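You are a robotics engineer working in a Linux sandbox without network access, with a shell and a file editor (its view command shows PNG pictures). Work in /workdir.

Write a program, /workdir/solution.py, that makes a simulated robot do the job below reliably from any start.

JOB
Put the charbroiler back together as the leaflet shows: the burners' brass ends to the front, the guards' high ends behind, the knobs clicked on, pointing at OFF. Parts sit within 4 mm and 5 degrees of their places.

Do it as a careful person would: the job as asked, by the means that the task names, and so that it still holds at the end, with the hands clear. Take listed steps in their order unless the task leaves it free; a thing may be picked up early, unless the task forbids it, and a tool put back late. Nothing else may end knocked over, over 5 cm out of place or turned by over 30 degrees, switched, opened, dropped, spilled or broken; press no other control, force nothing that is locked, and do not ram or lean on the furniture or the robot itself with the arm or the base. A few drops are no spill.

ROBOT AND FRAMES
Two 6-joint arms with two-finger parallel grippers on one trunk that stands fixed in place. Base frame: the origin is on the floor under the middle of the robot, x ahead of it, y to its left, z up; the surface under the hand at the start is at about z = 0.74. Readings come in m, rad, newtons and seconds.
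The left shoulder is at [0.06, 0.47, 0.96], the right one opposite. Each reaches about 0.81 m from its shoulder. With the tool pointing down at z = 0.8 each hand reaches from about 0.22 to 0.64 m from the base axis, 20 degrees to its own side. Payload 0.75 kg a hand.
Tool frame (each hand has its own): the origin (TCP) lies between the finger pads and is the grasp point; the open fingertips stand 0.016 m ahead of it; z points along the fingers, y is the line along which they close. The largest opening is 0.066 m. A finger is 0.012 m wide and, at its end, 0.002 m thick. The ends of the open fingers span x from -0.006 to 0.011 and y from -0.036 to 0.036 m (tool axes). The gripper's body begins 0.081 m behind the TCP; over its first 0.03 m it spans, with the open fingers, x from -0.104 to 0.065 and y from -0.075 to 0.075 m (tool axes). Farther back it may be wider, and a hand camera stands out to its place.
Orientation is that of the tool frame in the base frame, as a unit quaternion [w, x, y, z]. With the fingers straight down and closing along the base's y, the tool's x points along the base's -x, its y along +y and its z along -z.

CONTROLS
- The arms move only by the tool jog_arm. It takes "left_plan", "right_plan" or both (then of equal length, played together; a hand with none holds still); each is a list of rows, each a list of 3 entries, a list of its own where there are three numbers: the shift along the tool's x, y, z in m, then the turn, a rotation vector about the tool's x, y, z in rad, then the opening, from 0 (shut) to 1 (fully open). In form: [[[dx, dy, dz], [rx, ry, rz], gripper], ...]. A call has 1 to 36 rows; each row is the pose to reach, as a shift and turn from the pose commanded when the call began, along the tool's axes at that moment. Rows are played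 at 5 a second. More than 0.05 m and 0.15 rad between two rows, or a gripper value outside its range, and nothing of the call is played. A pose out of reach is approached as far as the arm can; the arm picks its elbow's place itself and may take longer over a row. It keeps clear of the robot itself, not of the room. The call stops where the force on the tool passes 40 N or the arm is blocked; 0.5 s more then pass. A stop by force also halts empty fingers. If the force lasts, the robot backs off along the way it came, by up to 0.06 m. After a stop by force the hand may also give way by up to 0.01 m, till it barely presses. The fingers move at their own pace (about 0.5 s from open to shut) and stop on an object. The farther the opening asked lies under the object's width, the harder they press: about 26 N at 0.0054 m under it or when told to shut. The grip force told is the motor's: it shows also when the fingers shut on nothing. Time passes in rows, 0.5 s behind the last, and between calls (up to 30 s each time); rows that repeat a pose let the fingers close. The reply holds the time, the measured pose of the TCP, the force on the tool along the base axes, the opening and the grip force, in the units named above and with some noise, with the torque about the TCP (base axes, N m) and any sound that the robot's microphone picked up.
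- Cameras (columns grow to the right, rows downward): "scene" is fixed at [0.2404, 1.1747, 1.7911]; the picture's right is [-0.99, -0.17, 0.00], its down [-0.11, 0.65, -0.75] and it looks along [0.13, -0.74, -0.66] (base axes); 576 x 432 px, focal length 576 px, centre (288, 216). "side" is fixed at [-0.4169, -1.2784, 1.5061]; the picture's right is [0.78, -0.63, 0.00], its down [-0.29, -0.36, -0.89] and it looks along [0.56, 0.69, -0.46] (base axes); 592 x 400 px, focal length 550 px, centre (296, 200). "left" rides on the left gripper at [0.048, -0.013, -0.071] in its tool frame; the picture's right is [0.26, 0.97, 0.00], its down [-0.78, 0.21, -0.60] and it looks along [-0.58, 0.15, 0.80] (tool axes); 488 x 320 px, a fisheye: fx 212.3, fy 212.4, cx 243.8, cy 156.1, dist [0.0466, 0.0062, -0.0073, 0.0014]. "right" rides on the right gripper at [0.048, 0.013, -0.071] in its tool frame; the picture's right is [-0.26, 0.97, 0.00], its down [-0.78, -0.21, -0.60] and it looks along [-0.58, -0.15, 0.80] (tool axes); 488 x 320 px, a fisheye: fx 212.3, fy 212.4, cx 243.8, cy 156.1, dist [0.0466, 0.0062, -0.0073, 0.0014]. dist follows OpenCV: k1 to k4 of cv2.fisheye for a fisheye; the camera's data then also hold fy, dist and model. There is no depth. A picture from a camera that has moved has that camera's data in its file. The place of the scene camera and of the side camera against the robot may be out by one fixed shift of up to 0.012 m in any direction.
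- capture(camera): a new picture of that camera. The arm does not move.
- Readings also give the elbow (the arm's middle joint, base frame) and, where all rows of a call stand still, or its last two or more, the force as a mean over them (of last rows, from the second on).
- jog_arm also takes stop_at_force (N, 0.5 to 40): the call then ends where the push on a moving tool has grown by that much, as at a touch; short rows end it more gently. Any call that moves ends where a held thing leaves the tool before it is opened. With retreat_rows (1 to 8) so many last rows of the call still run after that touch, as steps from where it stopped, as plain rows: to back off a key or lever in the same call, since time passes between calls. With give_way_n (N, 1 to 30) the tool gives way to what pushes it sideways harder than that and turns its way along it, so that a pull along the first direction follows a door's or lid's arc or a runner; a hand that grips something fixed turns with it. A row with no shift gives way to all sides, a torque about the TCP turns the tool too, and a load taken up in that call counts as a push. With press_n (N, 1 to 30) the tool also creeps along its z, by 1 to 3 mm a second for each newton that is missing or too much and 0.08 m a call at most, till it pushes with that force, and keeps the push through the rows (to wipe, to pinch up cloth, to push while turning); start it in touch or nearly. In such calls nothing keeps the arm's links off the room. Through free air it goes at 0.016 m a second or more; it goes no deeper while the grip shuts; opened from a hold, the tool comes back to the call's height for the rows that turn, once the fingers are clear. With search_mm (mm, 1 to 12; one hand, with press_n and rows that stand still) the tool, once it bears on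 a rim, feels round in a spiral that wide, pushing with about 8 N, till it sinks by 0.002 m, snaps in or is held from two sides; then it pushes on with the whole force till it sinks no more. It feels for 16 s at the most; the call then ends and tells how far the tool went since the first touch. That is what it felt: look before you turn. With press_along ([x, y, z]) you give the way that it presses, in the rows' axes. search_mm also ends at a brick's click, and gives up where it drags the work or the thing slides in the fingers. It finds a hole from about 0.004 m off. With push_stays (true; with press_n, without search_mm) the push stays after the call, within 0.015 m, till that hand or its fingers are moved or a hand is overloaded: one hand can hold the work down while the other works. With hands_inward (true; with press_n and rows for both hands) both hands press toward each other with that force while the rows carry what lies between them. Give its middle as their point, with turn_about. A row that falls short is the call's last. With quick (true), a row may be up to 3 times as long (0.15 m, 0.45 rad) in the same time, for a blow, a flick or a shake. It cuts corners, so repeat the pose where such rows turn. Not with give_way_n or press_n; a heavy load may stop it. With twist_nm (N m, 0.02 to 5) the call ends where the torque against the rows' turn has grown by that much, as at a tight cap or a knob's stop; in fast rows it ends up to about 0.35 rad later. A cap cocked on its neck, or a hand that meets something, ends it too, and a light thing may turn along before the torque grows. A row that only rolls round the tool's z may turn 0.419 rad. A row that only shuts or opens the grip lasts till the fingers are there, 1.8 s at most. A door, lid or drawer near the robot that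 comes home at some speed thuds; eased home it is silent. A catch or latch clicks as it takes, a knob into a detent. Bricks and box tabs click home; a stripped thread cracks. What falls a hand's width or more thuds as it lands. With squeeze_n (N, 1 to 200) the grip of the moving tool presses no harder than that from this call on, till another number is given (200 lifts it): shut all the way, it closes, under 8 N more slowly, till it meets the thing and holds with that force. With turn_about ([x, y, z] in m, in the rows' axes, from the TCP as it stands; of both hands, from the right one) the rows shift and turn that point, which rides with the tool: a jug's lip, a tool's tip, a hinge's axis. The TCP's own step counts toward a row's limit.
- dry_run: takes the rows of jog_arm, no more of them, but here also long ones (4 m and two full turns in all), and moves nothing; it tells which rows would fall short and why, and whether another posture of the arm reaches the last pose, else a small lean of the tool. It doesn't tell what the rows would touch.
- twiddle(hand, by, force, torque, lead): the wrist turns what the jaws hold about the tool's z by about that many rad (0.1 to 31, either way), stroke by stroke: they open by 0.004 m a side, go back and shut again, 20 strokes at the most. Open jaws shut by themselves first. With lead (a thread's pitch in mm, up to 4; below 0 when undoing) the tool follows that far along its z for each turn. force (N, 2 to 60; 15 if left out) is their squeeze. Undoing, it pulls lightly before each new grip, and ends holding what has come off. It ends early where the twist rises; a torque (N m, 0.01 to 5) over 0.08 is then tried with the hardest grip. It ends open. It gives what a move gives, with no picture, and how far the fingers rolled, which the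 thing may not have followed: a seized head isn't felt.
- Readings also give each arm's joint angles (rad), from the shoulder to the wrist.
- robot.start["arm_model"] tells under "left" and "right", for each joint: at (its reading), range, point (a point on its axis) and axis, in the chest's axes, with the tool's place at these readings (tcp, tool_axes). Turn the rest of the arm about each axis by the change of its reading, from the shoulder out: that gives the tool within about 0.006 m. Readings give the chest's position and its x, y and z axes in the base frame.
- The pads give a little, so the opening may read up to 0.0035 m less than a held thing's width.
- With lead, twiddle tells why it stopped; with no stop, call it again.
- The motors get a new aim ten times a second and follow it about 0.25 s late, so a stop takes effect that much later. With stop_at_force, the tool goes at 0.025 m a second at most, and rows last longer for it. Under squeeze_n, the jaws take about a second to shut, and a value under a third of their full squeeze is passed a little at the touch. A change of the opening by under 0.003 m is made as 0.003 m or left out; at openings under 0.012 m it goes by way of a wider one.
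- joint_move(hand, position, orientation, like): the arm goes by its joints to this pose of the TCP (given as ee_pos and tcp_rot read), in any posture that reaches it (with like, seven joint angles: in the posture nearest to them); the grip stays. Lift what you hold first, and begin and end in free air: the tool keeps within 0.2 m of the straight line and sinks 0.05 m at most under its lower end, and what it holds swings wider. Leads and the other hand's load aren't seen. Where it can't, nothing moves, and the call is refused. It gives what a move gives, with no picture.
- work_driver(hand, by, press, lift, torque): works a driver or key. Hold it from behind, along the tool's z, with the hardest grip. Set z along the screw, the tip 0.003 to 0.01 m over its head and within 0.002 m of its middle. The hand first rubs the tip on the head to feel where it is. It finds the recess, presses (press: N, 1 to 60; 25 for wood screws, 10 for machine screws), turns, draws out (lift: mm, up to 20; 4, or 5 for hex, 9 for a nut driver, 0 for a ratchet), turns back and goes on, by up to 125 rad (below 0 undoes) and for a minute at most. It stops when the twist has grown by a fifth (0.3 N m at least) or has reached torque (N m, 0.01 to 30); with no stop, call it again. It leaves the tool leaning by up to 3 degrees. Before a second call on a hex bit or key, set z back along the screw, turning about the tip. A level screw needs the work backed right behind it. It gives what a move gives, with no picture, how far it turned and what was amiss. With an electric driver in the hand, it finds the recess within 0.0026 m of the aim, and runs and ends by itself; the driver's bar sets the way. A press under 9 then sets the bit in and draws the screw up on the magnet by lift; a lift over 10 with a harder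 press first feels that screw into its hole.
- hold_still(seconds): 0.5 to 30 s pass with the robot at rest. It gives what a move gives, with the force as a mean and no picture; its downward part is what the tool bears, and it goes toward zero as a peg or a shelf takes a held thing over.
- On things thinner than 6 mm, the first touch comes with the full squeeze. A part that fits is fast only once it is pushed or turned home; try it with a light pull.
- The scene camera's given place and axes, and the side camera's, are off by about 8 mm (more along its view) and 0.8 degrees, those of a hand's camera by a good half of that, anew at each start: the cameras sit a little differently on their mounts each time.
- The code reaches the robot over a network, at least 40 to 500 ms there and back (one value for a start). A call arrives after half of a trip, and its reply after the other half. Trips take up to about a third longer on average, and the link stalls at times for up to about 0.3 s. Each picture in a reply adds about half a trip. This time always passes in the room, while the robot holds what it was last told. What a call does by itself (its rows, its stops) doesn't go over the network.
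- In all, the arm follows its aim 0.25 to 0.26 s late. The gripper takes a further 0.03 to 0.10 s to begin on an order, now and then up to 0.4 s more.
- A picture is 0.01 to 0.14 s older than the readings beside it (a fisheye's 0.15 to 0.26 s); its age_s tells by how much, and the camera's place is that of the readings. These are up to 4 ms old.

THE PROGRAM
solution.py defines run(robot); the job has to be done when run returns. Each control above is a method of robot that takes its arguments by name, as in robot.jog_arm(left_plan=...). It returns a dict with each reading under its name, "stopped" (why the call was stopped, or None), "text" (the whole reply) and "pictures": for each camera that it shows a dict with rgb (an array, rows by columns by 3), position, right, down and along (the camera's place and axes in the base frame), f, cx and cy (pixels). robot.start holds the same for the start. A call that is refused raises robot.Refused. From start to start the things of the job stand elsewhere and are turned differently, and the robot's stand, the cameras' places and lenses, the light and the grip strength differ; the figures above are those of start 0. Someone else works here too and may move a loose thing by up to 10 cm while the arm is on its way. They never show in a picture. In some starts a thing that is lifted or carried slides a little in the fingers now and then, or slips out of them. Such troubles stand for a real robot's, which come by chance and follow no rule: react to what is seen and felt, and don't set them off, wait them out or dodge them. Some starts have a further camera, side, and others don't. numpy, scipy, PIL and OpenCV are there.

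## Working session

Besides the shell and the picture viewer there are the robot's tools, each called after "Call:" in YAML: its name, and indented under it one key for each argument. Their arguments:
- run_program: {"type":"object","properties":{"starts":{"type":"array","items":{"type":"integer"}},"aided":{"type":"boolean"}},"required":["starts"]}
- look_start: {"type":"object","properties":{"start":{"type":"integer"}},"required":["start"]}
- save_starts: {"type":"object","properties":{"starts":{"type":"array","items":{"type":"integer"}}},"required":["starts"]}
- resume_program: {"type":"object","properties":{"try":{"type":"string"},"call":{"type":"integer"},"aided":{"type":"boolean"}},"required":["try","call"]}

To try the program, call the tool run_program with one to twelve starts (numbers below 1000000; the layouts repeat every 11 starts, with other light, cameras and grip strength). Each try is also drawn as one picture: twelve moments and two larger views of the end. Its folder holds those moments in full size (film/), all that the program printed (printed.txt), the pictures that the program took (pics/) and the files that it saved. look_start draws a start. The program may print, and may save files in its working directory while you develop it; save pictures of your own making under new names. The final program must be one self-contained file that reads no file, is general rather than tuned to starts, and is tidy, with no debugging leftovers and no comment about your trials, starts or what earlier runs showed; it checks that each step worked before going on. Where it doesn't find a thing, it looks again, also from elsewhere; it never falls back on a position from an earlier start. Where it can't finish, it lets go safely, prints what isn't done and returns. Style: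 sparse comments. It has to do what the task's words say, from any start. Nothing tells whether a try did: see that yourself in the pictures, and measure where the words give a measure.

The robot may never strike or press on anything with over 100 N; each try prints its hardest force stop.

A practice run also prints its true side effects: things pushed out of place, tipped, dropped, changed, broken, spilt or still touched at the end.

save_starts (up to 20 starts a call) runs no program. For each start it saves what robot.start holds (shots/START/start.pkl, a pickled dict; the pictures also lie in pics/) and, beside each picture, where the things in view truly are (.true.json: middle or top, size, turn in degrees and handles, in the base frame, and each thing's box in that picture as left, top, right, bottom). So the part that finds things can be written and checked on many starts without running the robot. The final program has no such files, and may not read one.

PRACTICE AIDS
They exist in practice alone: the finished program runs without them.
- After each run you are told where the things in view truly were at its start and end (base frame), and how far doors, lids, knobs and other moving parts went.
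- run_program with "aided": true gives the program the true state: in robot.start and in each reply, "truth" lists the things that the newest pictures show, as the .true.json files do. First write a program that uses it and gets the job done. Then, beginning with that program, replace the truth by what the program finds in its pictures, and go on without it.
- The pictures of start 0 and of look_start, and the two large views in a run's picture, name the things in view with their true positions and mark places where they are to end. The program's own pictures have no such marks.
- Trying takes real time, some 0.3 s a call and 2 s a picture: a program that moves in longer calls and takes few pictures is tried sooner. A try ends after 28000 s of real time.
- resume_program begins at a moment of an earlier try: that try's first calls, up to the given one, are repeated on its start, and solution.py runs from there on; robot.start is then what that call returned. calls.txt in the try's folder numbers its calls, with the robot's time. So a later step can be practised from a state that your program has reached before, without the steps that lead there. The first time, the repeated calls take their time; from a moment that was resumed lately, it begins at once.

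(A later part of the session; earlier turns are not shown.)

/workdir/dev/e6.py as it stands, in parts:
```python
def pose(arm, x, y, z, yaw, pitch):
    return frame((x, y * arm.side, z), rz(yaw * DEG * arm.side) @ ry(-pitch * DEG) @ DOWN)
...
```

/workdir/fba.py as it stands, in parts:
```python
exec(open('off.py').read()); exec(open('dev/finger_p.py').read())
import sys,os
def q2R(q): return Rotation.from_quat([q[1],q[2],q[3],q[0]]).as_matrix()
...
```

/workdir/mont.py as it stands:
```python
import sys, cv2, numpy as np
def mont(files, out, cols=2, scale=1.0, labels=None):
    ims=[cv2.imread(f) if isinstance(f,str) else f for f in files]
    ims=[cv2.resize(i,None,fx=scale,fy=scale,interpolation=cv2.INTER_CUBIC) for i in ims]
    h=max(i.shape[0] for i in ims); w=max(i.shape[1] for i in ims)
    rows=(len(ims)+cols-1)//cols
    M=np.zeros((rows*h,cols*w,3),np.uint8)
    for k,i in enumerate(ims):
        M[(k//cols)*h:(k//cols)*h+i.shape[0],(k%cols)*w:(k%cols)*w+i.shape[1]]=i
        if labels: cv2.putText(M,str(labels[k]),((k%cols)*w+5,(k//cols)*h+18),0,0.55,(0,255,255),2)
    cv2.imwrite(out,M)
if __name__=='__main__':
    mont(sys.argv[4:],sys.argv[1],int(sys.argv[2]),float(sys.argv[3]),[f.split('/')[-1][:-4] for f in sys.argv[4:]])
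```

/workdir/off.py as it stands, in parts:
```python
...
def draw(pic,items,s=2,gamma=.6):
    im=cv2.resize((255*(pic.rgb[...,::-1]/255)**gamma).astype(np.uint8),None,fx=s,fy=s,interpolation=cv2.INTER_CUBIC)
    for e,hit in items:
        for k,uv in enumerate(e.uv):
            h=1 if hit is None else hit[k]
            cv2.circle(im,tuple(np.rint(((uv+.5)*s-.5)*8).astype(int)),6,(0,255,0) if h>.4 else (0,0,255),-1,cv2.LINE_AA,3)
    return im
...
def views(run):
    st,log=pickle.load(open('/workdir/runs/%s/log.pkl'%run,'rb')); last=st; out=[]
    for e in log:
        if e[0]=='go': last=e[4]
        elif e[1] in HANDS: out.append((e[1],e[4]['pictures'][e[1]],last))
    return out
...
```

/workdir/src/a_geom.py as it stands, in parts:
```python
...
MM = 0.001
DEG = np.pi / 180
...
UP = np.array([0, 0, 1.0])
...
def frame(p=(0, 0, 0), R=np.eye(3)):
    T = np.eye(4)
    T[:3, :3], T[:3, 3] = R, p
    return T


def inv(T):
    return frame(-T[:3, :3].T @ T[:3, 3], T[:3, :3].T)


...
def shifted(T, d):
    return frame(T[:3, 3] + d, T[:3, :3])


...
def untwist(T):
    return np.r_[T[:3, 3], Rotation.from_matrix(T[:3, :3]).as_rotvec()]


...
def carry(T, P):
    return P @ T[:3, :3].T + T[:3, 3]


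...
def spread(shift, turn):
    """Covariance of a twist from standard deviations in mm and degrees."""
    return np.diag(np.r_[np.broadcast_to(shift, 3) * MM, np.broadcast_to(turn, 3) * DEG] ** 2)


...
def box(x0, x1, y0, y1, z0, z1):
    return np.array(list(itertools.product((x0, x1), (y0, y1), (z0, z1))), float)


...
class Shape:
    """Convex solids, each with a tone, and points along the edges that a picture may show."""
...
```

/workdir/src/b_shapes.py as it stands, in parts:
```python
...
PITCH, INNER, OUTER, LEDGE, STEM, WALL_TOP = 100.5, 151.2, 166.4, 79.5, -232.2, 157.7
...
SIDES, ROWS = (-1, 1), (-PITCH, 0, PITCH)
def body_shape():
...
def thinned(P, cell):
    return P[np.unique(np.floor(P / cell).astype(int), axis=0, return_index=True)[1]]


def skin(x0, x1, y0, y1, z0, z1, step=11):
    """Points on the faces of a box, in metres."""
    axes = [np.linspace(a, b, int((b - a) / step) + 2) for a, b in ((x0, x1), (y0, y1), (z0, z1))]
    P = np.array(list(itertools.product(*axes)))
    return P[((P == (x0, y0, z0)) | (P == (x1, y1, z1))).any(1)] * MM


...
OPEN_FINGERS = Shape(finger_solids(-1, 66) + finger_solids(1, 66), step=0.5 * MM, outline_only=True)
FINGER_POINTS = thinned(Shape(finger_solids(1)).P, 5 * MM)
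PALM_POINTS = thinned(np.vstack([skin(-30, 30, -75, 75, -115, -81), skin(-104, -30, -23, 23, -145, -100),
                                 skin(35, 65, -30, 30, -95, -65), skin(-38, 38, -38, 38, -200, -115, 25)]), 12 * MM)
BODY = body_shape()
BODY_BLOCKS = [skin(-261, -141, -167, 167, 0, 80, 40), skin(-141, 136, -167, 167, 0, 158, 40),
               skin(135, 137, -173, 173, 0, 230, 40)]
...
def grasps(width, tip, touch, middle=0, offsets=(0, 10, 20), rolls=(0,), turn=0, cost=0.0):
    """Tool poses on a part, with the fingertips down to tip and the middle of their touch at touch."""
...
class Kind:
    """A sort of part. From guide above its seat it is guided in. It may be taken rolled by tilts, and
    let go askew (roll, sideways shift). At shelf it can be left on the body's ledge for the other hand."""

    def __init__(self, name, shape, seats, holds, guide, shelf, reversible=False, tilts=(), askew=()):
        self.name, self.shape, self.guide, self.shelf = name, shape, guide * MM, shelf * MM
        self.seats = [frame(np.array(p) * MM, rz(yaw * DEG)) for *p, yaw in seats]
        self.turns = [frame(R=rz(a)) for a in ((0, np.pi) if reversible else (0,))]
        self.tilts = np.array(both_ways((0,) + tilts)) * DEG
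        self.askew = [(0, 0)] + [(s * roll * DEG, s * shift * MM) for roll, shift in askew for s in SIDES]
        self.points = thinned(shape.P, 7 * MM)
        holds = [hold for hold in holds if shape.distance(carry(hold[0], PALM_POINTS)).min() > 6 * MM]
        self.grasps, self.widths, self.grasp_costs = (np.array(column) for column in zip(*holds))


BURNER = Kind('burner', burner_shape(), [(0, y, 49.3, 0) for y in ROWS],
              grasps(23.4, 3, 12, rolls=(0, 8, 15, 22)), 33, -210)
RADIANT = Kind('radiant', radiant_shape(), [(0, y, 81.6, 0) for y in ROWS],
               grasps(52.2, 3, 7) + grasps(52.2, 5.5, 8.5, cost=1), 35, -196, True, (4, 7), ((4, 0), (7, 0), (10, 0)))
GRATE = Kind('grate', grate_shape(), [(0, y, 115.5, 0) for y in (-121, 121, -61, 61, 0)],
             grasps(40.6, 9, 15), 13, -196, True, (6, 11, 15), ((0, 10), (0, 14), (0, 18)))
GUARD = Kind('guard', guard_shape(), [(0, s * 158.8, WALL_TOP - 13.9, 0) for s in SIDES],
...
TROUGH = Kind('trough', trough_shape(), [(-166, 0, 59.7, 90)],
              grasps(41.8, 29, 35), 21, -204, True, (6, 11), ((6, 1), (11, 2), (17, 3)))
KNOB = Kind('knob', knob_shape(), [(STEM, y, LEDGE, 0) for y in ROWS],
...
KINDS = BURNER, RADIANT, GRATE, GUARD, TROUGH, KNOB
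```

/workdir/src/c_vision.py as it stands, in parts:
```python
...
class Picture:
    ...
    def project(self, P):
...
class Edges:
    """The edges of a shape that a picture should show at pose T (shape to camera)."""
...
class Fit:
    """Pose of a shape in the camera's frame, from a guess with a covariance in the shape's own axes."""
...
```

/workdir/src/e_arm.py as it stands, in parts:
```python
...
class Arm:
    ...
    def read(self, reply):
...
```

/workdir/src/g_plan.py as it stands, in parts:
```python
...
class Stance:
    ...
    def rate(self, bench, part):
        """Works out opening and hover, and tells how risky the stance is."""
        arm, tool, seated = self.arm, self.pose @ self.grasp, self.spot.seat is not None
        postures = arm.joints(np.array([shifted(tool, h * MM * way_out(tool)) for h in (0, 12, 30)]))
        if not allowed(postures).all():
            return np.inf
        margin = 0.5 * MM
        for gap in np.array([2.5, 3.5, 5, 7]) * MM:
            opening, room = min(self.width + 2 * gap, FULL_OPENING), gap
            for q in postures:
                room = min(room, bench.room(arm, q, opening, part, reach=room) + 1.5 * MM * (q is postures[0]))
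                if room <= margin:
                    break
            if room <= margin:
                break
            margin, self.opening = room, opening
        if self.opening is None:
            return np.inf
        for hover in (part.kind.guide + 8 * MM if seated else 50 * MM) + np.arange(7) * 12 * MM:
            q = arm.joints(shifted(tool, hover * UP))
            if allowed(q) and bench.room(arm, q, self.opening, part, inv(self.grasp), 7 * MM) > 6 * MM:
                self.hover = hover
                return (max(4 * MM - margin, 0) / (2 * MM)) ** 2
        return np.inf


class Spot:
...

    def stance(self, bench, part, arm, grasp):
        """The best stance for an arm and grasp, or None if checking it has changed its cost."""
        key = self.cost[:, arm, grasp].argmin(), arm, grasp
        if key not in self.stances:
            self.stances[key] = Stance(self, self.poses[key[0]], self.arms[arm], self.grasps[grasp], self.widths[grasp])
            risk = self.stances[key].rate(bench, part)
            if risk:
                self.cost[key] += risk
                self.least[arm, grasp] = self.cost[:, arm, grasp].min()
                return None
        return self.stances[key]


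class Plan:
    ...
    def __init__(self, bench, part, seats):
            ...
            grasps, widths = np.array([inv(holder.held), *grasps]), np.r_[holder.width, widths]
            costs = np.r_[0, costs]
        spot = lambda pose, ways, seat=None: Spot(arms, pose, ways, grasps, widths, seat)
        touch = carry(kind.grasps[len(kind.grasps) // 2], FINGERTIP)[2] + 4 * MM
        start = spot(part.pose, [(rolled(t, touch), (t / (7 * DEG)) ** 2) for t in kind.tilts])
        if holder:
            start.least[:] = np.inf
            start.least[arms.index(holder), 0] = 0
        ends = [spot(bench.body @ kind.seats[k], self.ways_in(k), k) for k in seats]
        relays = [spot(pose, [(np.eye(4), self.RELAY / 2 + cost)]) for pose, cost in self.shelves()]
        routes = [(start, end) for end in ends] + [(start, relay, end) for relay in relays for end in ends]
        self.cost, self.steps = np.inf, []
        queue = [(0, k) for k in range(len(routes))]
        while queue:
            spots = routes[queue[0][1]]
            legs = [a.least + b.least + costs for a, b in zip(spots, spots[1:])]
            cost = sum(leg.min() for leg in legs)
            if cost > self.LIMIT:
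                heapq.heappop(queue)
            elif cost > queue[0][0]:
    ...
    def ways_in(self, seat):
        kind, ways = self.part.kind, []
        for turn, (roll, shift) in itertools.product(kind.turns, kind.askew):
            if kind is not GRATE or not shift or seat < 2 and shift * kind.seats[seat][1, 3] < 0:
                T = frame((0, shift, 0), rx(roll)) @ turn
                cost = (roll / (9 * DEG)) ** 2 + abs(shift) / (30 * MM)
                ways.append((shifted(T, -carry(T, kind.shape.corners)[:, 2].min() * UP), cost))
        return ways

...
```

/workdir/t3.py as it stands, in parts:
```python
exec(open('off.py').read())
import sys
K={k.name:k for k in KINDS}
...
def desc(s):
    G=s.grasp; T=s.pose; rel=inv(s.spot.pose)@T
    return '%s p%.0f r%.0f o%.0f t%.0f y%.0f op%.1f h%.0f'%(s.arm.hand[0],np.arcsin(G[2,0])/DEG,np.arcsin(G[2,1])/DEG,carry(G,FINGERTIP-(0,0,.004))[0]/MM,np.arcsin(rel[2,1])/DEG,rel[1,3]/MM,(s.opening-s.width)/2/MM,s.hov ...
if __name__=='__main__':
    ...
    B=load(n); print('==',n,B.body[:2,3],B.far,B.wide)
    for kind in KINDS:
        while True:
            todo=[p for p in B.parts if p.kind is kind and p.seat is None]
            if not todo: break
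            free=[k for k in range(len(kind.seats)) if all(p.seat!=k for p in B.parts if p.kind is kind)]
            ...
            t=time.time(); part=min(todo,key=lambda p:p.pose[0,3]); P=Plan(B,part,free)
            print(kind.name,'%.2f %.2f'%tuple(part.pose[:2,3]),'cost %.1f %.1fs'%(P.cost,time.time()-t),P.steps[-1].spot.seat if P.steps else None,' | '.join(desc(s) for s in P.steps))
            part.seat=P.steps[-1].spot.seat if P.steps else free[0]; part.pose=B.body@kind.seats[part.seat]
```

View /workdir/view/a.png

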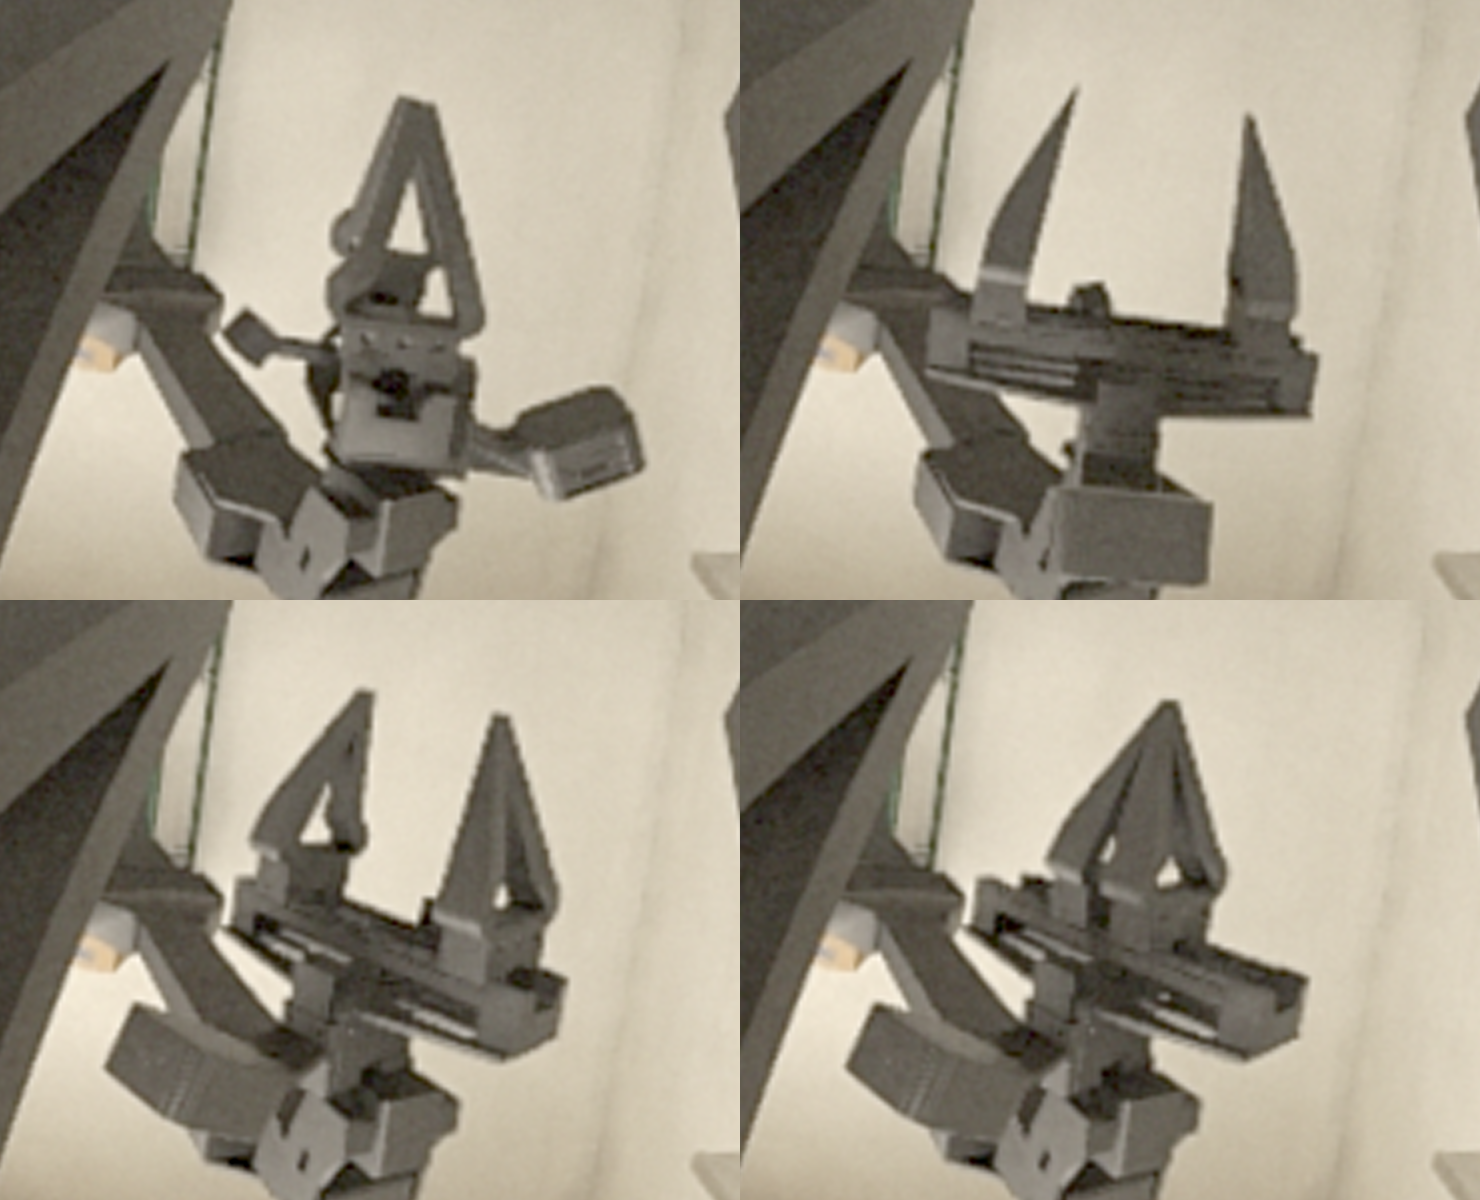

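```bash
cd /workdir && cat > t5.py <<'E'
exec(open('off.py').read())
V=views('005_start0')[-5:-1]
ims=[]
RAIL=Shape([(box(-21,21,-75,75,-110,-81),'iron'),(box(-104,-62,-23,23,-140,-100),'iron'),(box(42,65,-2,24,-90,-66),'iron')])
for h,p,last in V:
    pic=Picture(p); T=frame(last['right_ee_pos'],Rotation.from_quat(np.roll(last['right_tcp_rot'],-1)).as_matrix())
    F=Fit(pic,OPEN_FINGERS,inv(pic.pose)@T,spread(12,3),backlit=True,tries=30000,runs=5); print(F.support,untwist(inv(inv(pic.pose)@T)@F.pose))
    im=draw(pic,[(F.edges,F.hit),(Edges(pic,RAIL,F.pose,spacing=1.5),None)],4,.5)
    c=pic.project(carry(F.pose,np.array([[0,0,-.08]])))[0]; x,y=(c*4).astype(int)
    ims.append(np.pad(im,((400,400),(400,400),(0,0)))[y+400-300:y+400+300,x+400-370:x+400+370])
mont(ims,'view/a.png',2,1)
E
python3 t5.py
```

```text
0.7519660112407793 [-0.005  0.    -0.013 -0.022  0.047  0.041]
0.6566118555986479 [-0.002 -0.006 -0.013 -0.039  0.029  0.024]
0.631057164043969 [-0.001 -0.005 -0.013 -0.043 -0.061  0.035]
0.6666967638749106 [ 0.007 -0.001 -0.013 -0.015 -0.028  0.058]
```

View /workdir/view/a.png

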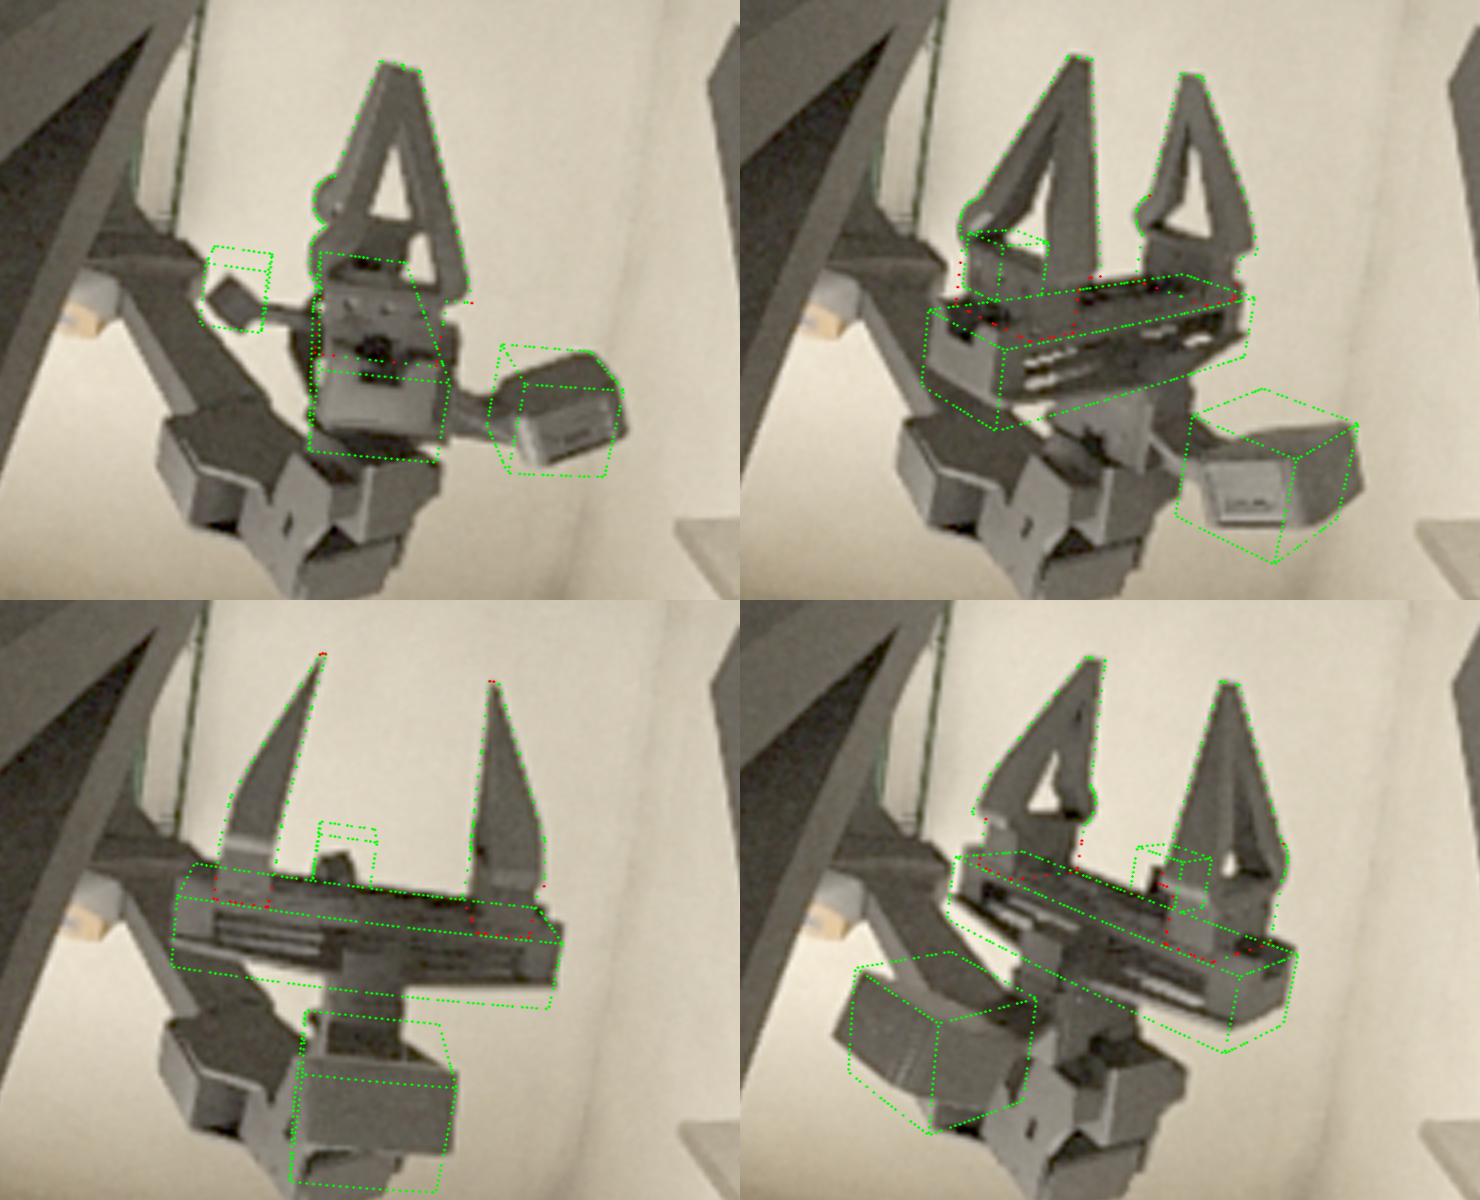

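```bash
cd /workdir && python3 - <<'E'
s=open('src/b_shapes.py').read()
s=s.replace('''PALM_POINTS = thinned(np.vstack([skin(-30, 30, -75, 75, -115, -81), skin(-104, -30, -23, 23, -145, -100),
                                 skin(35, 65, -30, 30, -95, -65), skin(-38, 38, -38, 38, -200, -115, 25)]), 12 * MM)''',
'''PALM_POINTS = np.vstack([skin(-24, 20, -75, 75, -104, -75), skin(-106, -55, -23, 23, -140, -100, 18),
                         skin(38, 66, -24, 24, -92, -70, 18), skin(-38, 38, -38, 38, -200, -110, 30)])''')
s=s.replace("def skin(x0, x1, y0, y1, z0, z1, step=11):","def skin(x0, x1, y0, y1, z0, z1, step=12):")
s=s.replace("let go askew (roll, sideways shift)","let go askew (roll, sideways shift, height)")
s=s.replace("self.askew = [(0, 0)] + [(s * roll * DEG, s * shift * MM) for roll, shift in askew for s in SIDES]",
"self.askew = np.array(sorted({(s * r, s * y, z) for r, y, z in ((0, 0, 0), *askew) for s in SIDES})) * (DEG, MM, MM)")
s=s.replace("grasps(23.4, 3, 12, rolls=(0, 8, 15, 22)), 33, -210)","grasps(23.4, 3, 12, rolls=(0, 8, 15, 22)) + grasps(23.4, 6.5, 12, rolls=(0, 5), cost=0.5), 33, -210,\n              askew=[(0, 0, z) for z in (6, 12, 17, 22, 27)])")
s=s.replace("((4, 0), (7, 0), (10, 0))","[(r, 0, 0) for r in (4, 7, 10)]").replace("((0, 10), (0, 14), (0, 18))","[(0, y, 0) for y in (12, 16, 20)]").replace("((6, 1), (11, 2), (17, 3))","((6, 1, 0), (11, 2, 0), (17, 3, 0), (6, 1, 6))")
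open('src/b_shapes.py','w').write(s)
s=open('src/g_plan.py').read()
s=s.replace("for turn, (roll, shift) in","for turn, (roll, shift, height) in")
s=s.replace('''                cost = (roll / (9 * DEG)) ** 2 + abs(shift) / (30 * MM)
                ways.append((shifted(T, -carry(T, kind.shape.corners)[:, 2].min() * UP), cost))''','''                cost = (roll / (9 * DEG)) ** 2 + abs(shift) / (30 * MM) + (height / (10 * MM)) ** 2
                ways.append((shifted(T, (height - carry(T, kind.shape.corners)[:, 2].min()) * UP), cost))''')
s=s.replace("""        for hover in (part.kind.guide + 8 * MM if seated else 50 * MM) + np.arange(7) * 12 * MM:""","""        raised = self.pose[2, 3] - self.spot.pose[2, 3]
        for hover in (part.kind.guide + 8 * MM - raised if seated else 50 * MM) + np.arange(7) * 12 * MM:""")
open('src/g_plan.py','w').write(s)
s=open('t3.py').read()
s=s.replace("y%.0f op","y%.0f z%.0f op").replace("rel[1,3]/MM,","rel[1,3]/MM,rel[2,3]/MM,")
s=s.replace("    for kind in KINDS:\n","    for kind in KINDS:\n        if kind.name not in os.environ.get('K',kind.name):\n            for k,p in enumerate([p for p in B.parts if p.kind is kind]): p.seat=k; p.pose=B.body@kind.seats[k]\n").replace("import sys","import sys,os")
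s=s.replace("' | '.join(desc(s) for s in P.steps)","' | '.join(desc(s) for s in P.steps[:1]+P.steps[-1:]),len(P.steps)")
open('t3.py','w').write(s)
E
(K=burner python3 t3.py 2 3 4 5 6 7 > o1.txt &  K=burner python3 t3.py 8 9 10 11 12 > o2.txt; wait); cat o1.txt o2.txt | cut -c1-150
```

```text
== 2 [ 0.542 -0.03 ] {-1: np.float64(0.8078128455640106), 1: np.float64(0.6972607036202151)} 0.8
burner 0.25 0.25 cost 4.9 6.3s 1 l p-15 r-15 o0 t0 y0 z0 op5.0 h50 | r p-22 r22 o-1 t0 y0 z0 op7.0 h41 4
burner 0.34 0.32 cost 8.0 14.8s 0 l p-8 r-8 o-0 t0 y0 z0 op3.5 h50 | r p-23 r-15 o-10 t0 y0 z12 op2.5 h29 4
burner 0.44 0.31 cost 8.9 6.5s 2 l p-24 r5 o-11 t0 y0 z0 op7.0 h50 | l p-24 r5 o-11 t0 y0 z22 op2.5 h19 2
== 3 [ 0.515 -0.018] {-1: np.float64(0.7805928027310258), 1: np.float64(0.7426881345086909)} 0.8
burner 0.25 0.28 cost 3.6 6.3s 2 l p-29 r22 o8 t0 y0 z0 op3.5 h50 | l p-29 r22 o8 t0 y0 z6 op3.5 h35 2
burner 0.33 0.29 cost 3.6 3.0s 1 l p7 r22 o-10 t0 y0 z0 op3.5 h50 | l p7 r22 o-10 t0 y0 z0 op7.0 h41 2
burner 0.40 0.33 cost 5.2 5.0s 0 l p-16 r0 o1 t0 y0 z0 op5.0 h50 | r p-15 r-15 o-0 t0 y0 z12 op7.0 h29 4
== 4 [ 0.568 -0.058] {-1: np.float64(0.8547746724476613), 1: np.float64(0.7129777675439064)} 0.8
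burner 0.26 0.24 cost 4.1 3.3s 1 l p-16 r-8 o-0 t0 y0 z0 op5.0 h50 | r p-23 r15 o-0 t0 y0 z0 op7.0 h41 4
burner 0.35 0.27 cost 5.8 7.9s 0 l p-16 r-8 o-0 t0 y0 z0 op5.0 h50 | r p-15 r-15 o-10 t0 y0 z12 op7.0 h29 4
burner 0.43 0.30 cost 13.4 4.1s 2 l p-32 r8 o1 t0 y0 z0 op5.0 h50 | r p29 r-22 o-22 t0 y0 z22 op5.0 h19 4
== 5 [0.519 0.025] {-1: np.float64(0.765612204349422), 1: np.float64(0.6907499270414872)} 0.8
burner 0.26 0.41 cost 1.2 0.6s 2 l p-22 r22 o-1 t0 y0 z0 op3.5 h50 | l p-22 r22 o-1 t0 y0 z0 op7.0 h41 2
burner 0.34 0.39 cost 0.9 0.2s 1 l p-32 r0 o2 t0 y0 z0 op5.0 h50 | l p-32 r0 o2 t0 y0 z0 op5.0 h41 2
burner 0.39 0.33 cost 7.9 8.6s 0 l p-8 r-8 o-0 t0 y0 z0 op3.5 h50 | r p-23 r-15 o-10 t0 y0 z12 op2.5 h29 4
== 6 [ 0.518 -0.021] {-1: np.float64(0.8241352234845589), 1: np.float64(0.7001976805777064)} 0.8
burner 0.26 0.28 cost 1.3 0.5s 1 l p-22 r-22 o-1 t0 y0 z0 op3.5 h50 | l p-22 r-22 o-1 t0 y0 z0 op7.0 h41 2
burner 0.34 0.32 cost 3.8 7.3s 2 l p-23 r15 o-10 t0 y0 z0 op5.0 h50 | l p-23 r15 o-10 t0 y0 z12 op2.5 h29 2
burner 0.40 0.30 cost 5.1 5.3s 0 l p-16 r0 o1 t0 y0 z0 op5.0 h50 | r p-15 r-15 o-0 t0 y0 z12 op7.0 h29 4
== 7 [ 0.574 -0.119] {-1: np.float64(0.8232030797165844), 1: np.float64(0.7340560950947617)} 0.8278401310603957
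burner 0.25 0.20 cost 4.2 3.5s 1 l p-15 r22 o-1 t0 y0 z0 op3.5 h50 | r p-24 r0 o1 t0 y0 z0 op7.0 h41 4
burner 0.40 0.24 cost 4.1 1.8s 0 l p-24 r0 o1 t0 y0 z0 op5.0 h50 | r p-8 r-15 o0 t0 y0 z6 op7.0 h35 4
burner 0.45 0.22 cost 4.5 0.5s 2 l p-24 r0 o-1 t0 y0 z0 op5.0 h50 | r p-22 r22 o-1 t0 y0 z0 op7.0 h41 4
== 8 [0.576 0.022] {-1: np.float64(0.8273635544169236), 1: np.float64(0.743621551355889)} 0.8
burner 0.31 0.31 cost 2.8 4.2s 1 l p15 r15 o-10 t0 y0 z0 op3.5 h50 | l p15 r15 o-10 t0 y0 z0 op3.5 h41 2
burner 0.39 0.34 cost 3.6 5.2s 2 l p-23 r15 o-10 t0 y0 z0 op5.0 h50 | l p-23 r15 o-10 t0 y0 z12 op2.5 h29 2
burner 0.45 0.36 cost 12.1 8.8s 0 l p-8 r0 o-1 t0 y0 z0 op5.0 h50 | r p-24 r-5 o-11 t0 y0 z22 op2.5 h19 4
== 9 [0.53 0.  ] {-1: np.float64(0.8850731426953405), 1: np.float64(0.7138117828630783)} 0.8
burner 0.27 0.37 cost 1.3 1.0s 2 l p-22 r22 o-1 t0 y0 z0 op3.5 h50 | l p-22 r22 o-1 t0 y0 z0 op7.0 h41 2
burner 0.35 0.30 cost 1.4 1.0s 1 l p-24 r-5 o-1 t0 y0 z0 op7.0 h50 | l p-24 r-5 o-1 t0 y0 z0 op7.0 h41 2
burner 0.41 0.32 cost 7.6 8.9s 0 l p-8 r0 o1 t0 y0 z0 op5.0 h50 | r p-23 r-15 o-10 t0 y0 z12 op2.5 h29 4
== 10 [ 0.521 -0.03 ] {-1: np.float64(0.859605576871439), 1: np.float64(0.691681737710429)} 0.8
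burner 0.25 0.32 cost 3.6 6.3s 2 l p-29 r22 o8 t0 y0 z0 op3.5 h50 | l p-29 r22 o8 t0 y0 z6 op3.5 h35 2
burner 0.33 0.30 cost 2.2 0.5s 1 l p15 r22 o-11 t0 y0 z0 op3.5 h50 | l p15 r22 o-11 t0 y0 z6 op5.0 h35 2
burner 0.40 0.31 cost 5.4 5.5s 0 l p-8 r0 o1 t0 y0 z0 op5.0 h50 | r p-15 r-15 o-0 t0 y0 z12 op7.0 h29 4
== 11 [ 0.533 -0.136] {-1: np.float64(0.8117896049643658), 1: np.float64(0.7148393294769633)} 0.837739783120258
burner 0.25 0.17 cost 3.7 7.4s 1 l p-32 r-8 o-1 t0 y0 z0 op5.0 h50 | r p-8 r0 o1 t0 y0 z0 op7.0 h41 4
burner 0.35 0.21 cost 3.8 3.1s 0 l p-16 r0 o1 t0 y0 z0 op5.0 h50 | r p-8 r-15 o0 t0 y0 z6 op7.0 h35 4
burner 0.42 0.17 cost 4.0 1.1s 2 l p-16 r0 o-1 t0 y0 z0 op5.0 h50 | r p-15 r22 o-1 t0 y0 z0 op7.0 h41 4
== 12 [ 0.515 -0.067] {-1: np.float64(0.7557149617669348), 1: np.float64(0.6984388249498394)} 0.8
burner 0.24 0.26 cost 3.8 6.1s 1 l p-8 r15 o0 t0 y0 z0 op3.5 h50 | r p16 r-5 o-0 t0 y0 z0 op7.0 h41 4
burner 0.34 0.28 cost 3.8 6.4s 0 l p-8 r0 o1 t0 y0 z0 op5.0 h50 | r p-8 r-15 o0 t0 y0 z6 op7.0 h35 4
burner 0.41 0.25 cost 4.8 6.4s 2 l p-8 r0 o-1 t0 y0 z0 op5.0 h50 | r p-22 r22 o-1 t0 y0 z0 op7.0 h41 4
```

```bash
cd /workdir && python3 - <<'E'
s=open('src/g_plan.py').read()
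s=s.replace('''        ends = [spot(bench.body @ kind.seats[k], self.ways_in(k), k) for k in seats]
''','''        ends = [spot(bench.body @ kind.seats[k], self.ways_in(k), k) for k in seats]
        for end in ends:
            end.keep_off_walls(bench.body)
''')
s=s.replace('''    def stance(self, bench''','''    def keep_off_walls(self, body):
        """Rules out at once the stances that put the hand's rail into a side of the firebox."""
        tools = inv(body) @ self.poses[:, None] @ self.grasps
        x, y, z = np.moveaxis(tools[..., :3, :] @ np.c_[RAIL_POINTS, np.ones(len(RAIL_POINTS))].T, -2, 0) / MM
        inside = (np.abs(x) < 135) & (np.abs(y) > INNER - 2) & (z < WALL_TOP + 2)
        self.cost += np.where(inside.any(-1), np.inf, 0)[:, None]
        self.least = self.cost.min(0)

    def stance(self, bench''')
open('src/g_plan.py','w').write(s)
s=open('src/b_shapes.py').read()
s=s.replace("BODY = body_shape()\n","RAIL_POINTS = np.array(list(itertools.product((-24, 20), (-75, -62, -50, 50, 62, 75), (-75,)))) * MM\nBODY = body_shape()\n")
open('src/b_shapes.py','w').write(s)
E
export K=radiant,grate,guard,trough,knob; (python3 t3.py 2 3 4 5 6 7 > o1.txt &  python3 t3.py 8 9 10 11 12 > o2.txt; wait); cat o1.txt o2.txt | awk '/^==/{print $1,$2} !/^==/ && ($5>4.4 || $5=="inf" || $1=="trough")' | cut -c1-150;  K=burner python3 t3.py 2 8
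```

```text
== 2
radiant 0.59 0.32 cost 5.1 2.0s 0 l p-16 r0 o0 t0 y0 z0 op5.0 h50 | r p-24 r0 o-1 t-7 y0 z3 op2.5 h40 4
radiant 0.67 0.30 cost inf 0.0s None  0
grate 0.60 -0.36 cost 4.9 0.3s 3 r p8 r0 o0 t-6 y-1 z0 op7.0 h50 | l p-40 r0 o0 t0 y0 z0 op3.5 h21 4
grate 0.73 -0.44 cost inf 0.0s None  0
trough 0.63 -0.65 cost 4.4 1.7s 0 r p-16 r0 o10 t0 y0 z0 op7.0 h50 | r p-16 r0 o10 t17 y-3 z6 op5.0 h35 2
== 3
radiant 0.70 0.32 cost inf 0.0s None  0
grate 0.75 -0.24 cost inf 0.0s None  0
trough 0.67 -0.59 cost 4.4 2.5s 0 r p-16 r0 o10 t0 y0 z0 op7.0 h50 | r p-16 r0 o10 t17 y-3 z6 op5.0 h35 2
== 4
radiant 0.61 0.27 cost 5.3 2.6s 0 l p-24 r0 o1 t0 y0 z0 op5.0 h50 | r p-16 r0 o-0 t-7 y0 z3 op2.5 h40 4
radiant 0.68 0.29 cost inf 0.0s None  0
grate 0.44 -0.40 cost 5.5 1.1s 1 r p0 r0 o0 t0 y0 z0 op7.0 h50 | l p-40 r0 o0 t0 y-20 z0 op2.5 h21 4
grate 0.61 -0.37 cost 4.8 0.2s 3 r p-40 r0 o-20 t0 y0 z0 op7.0 h50 | r p-40 r0 o-20 t0 y0 z0 op3.5 h21 2
grate 0.77 -0.46 cost inf 0.1s None  0
trough 0.44 -0.66 cost 2.3 5.5s 0 r p0 r0 o0 t0 y0 z0 op7.0 h50 | r p0 r0 o0 t-11 y-2 z4 op2.5 h49 2
== 5
radiant 0.66 0.34 cost inf 0.0s None  0
grate 0.70 -0.31 cost inf 0.0s None  0
trough 0.69 -0.55 cost inf 0.0s None  0
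== 6
radiant 0.65 0.38 cost 6.1 5.8s 0 l p16 r0 o1 t-4 y-1 z0 op3.5 h50 | r p-16 r0 o-0 t-7 y0 z3 op2.5 h40 4
grate 0.24 -0.35 cost inf 10.6s None  0
trough 0.61 -0.60 cost 2.4 0.7s 0 r p0 r0 o0 t0 y0 z0 op7.0 h50 | r p0 r0 o0 t11 y-2 z4 op2.5 h49 2
== 7
radiant 0.62 0.18 cost 6.6 3.2s 0 l p-32 r0 o2 t-4 y-1 z0 op5.0 h50 | r p-8 r0 o0 t7 y0 z3 op2.5 h40 4
radiant 0.71 0.22 cost inf 0.0s None  0
grate 0.78 -0.46 cost inf 0.0s None  0
guard 0.57 0.37 cost inf 0.1s None  0
trough 0.59 -0.71 cost 3.1 3.3s 0 r p0 r0 o0 t-6 y-3 z0 op7.0 h50 | r p0 r0 o0 t11 y-2 z4 op2.5 h49 2
== 8
radiant 0.71 0.34 cost inf 0.0s None  0
grate 0.65 -0.30 cost 6.0 0.4s 3 r p8 r0 o0 t-11 y-2 z0 op5.0 h50 | l p24 r0 o-0 t0 y0 z0 op5.0 h21 4
grate 0.78 -0.32 cost inf 0.1s None  0
trough 0.66 -0.49 cost 2.9 0.8s 0 r p-8 r0 o-0 t0 y0 z0 op7.0 h50 | r p-8 r0 o-0 t11 y-2 z4 op2.5 h49 2
== 9
radiant 0.68 0.33 cost inf 0.0s None  0
grate 0.76 -0.39 cost 8.1 0.1s 4 r p40 r0 o-20 t-11 y-2 z0 op5.0 h50 | r p40 r0 o-20 t0 y0 z0 op3.5 h21 2
trough 0.68 -0.58 cost 4.9 2.6s 0 r p-16 r0 o0 t-6 y-3 z0 op7.0 h50 | r p-16 r0 o0 t-17 y-3 z6 op5.0 h35 2
== 10
radiant 0.66 0.27 cost inf 0.0s None  0
grate 0.23 -0.35 cost 10.1 9.3s 0 r p-8 r0 o-20 t15 y3 z0 op2.5 h50 | r p-8 r0 o-20 t0 y16 z0 op3.5 h21 2
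grate 0.75 -0.39 cost inf 0.0s None  0
trough 0.53 -0.66 cost 2.3 2.4s 0 r p0 r0 o0 t0 y0 z0 op7.0 h50 | r p0 r0 o0 t-11 y-2 z4 op2.5 h49 2
== 11
radiant 0.67 0.22 cost 9.0 1.4s 2 l p-32 r0 o12 t-7 y-2 z0 op3.5 h50 | r p-24 r0 o-1 t10 y0 z5 op3.5 h38 4
grate 0.74 -0.36 cost inf 0.0s None  0
trough 0.55 -0.77 cost 5.3 8.1s 0 r p-8 r0 o-0 t11 y6 z1 op7.0 h50 | r p-8 r0 o-0 t11 y-2 z4 op2.5 h49 2
== 12
radiant 0.67 0.28 cost inf 0.0s None  0
grate 0.70 -0.44 cost inf 0.0s None  0
trough 0.62 -0.68 cost 4.8 4.8s 0 r p16 r0 o0 t-6 y-3 z0 op7.0 h50 | r p16 r0 o0 t17 y-3 z6 op5.0 h35 2
== 2 [ 0.542 -0.03 ] {-1: np.float64(0.8078128455640106), 1: np.float64(0.6972607036202151)} 0.8
burner 0.25 0.25 cost 4.9 0.8s 1 l p-15 r-15 o0 t0 y0 z0 op5.0 h50 | r p-22 r22 o-1 t0 y0 z0 op7.0 h41 4
burner 0.34 0.32 cost 8.0 0.4s 0 l p-8 r-8 o-0 t0 y0 z0 op3.5 h50 | r p-23 r-15 o-10 t0 y0 z12 op2.5 h29 4
burner 0.44 0.31 cost 8.9 0.2s 2 l p-24 r5 o-11 t0 y0 z0 op7.0 h50 | l p-24 r5 o-11 t0 y0 z22 op2.5 h19 2
== 8 [0.576 0.022] {-1: np.float64(0.8273635544169236), 1: np.float64(0.743621551355889)} 0.8
burner 0.31 0.31 cost 2.8 0.9s 1 l p15 r15 o-10 t0 y0 z0 op3.5 h50 | l p15 r15 o-10 t0 y0 z0 op3.5 h41 2
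burner 0.39 0.34 cost 3.6 0.4s 2 l p-23 r15 o-10 t0 y0 z0 op5.0 h50 | l p-23 r15 o-10 t0 y0 z12 op2.5 h29 2
burner 0.45 0.36 cost 12.1 1.2s 0 l p-8 r0 o-1 t0 y0 z0 op5.0 h50 | r p-24 r-5 o-11 t0 y0 z22 op2.5 h19 4
```

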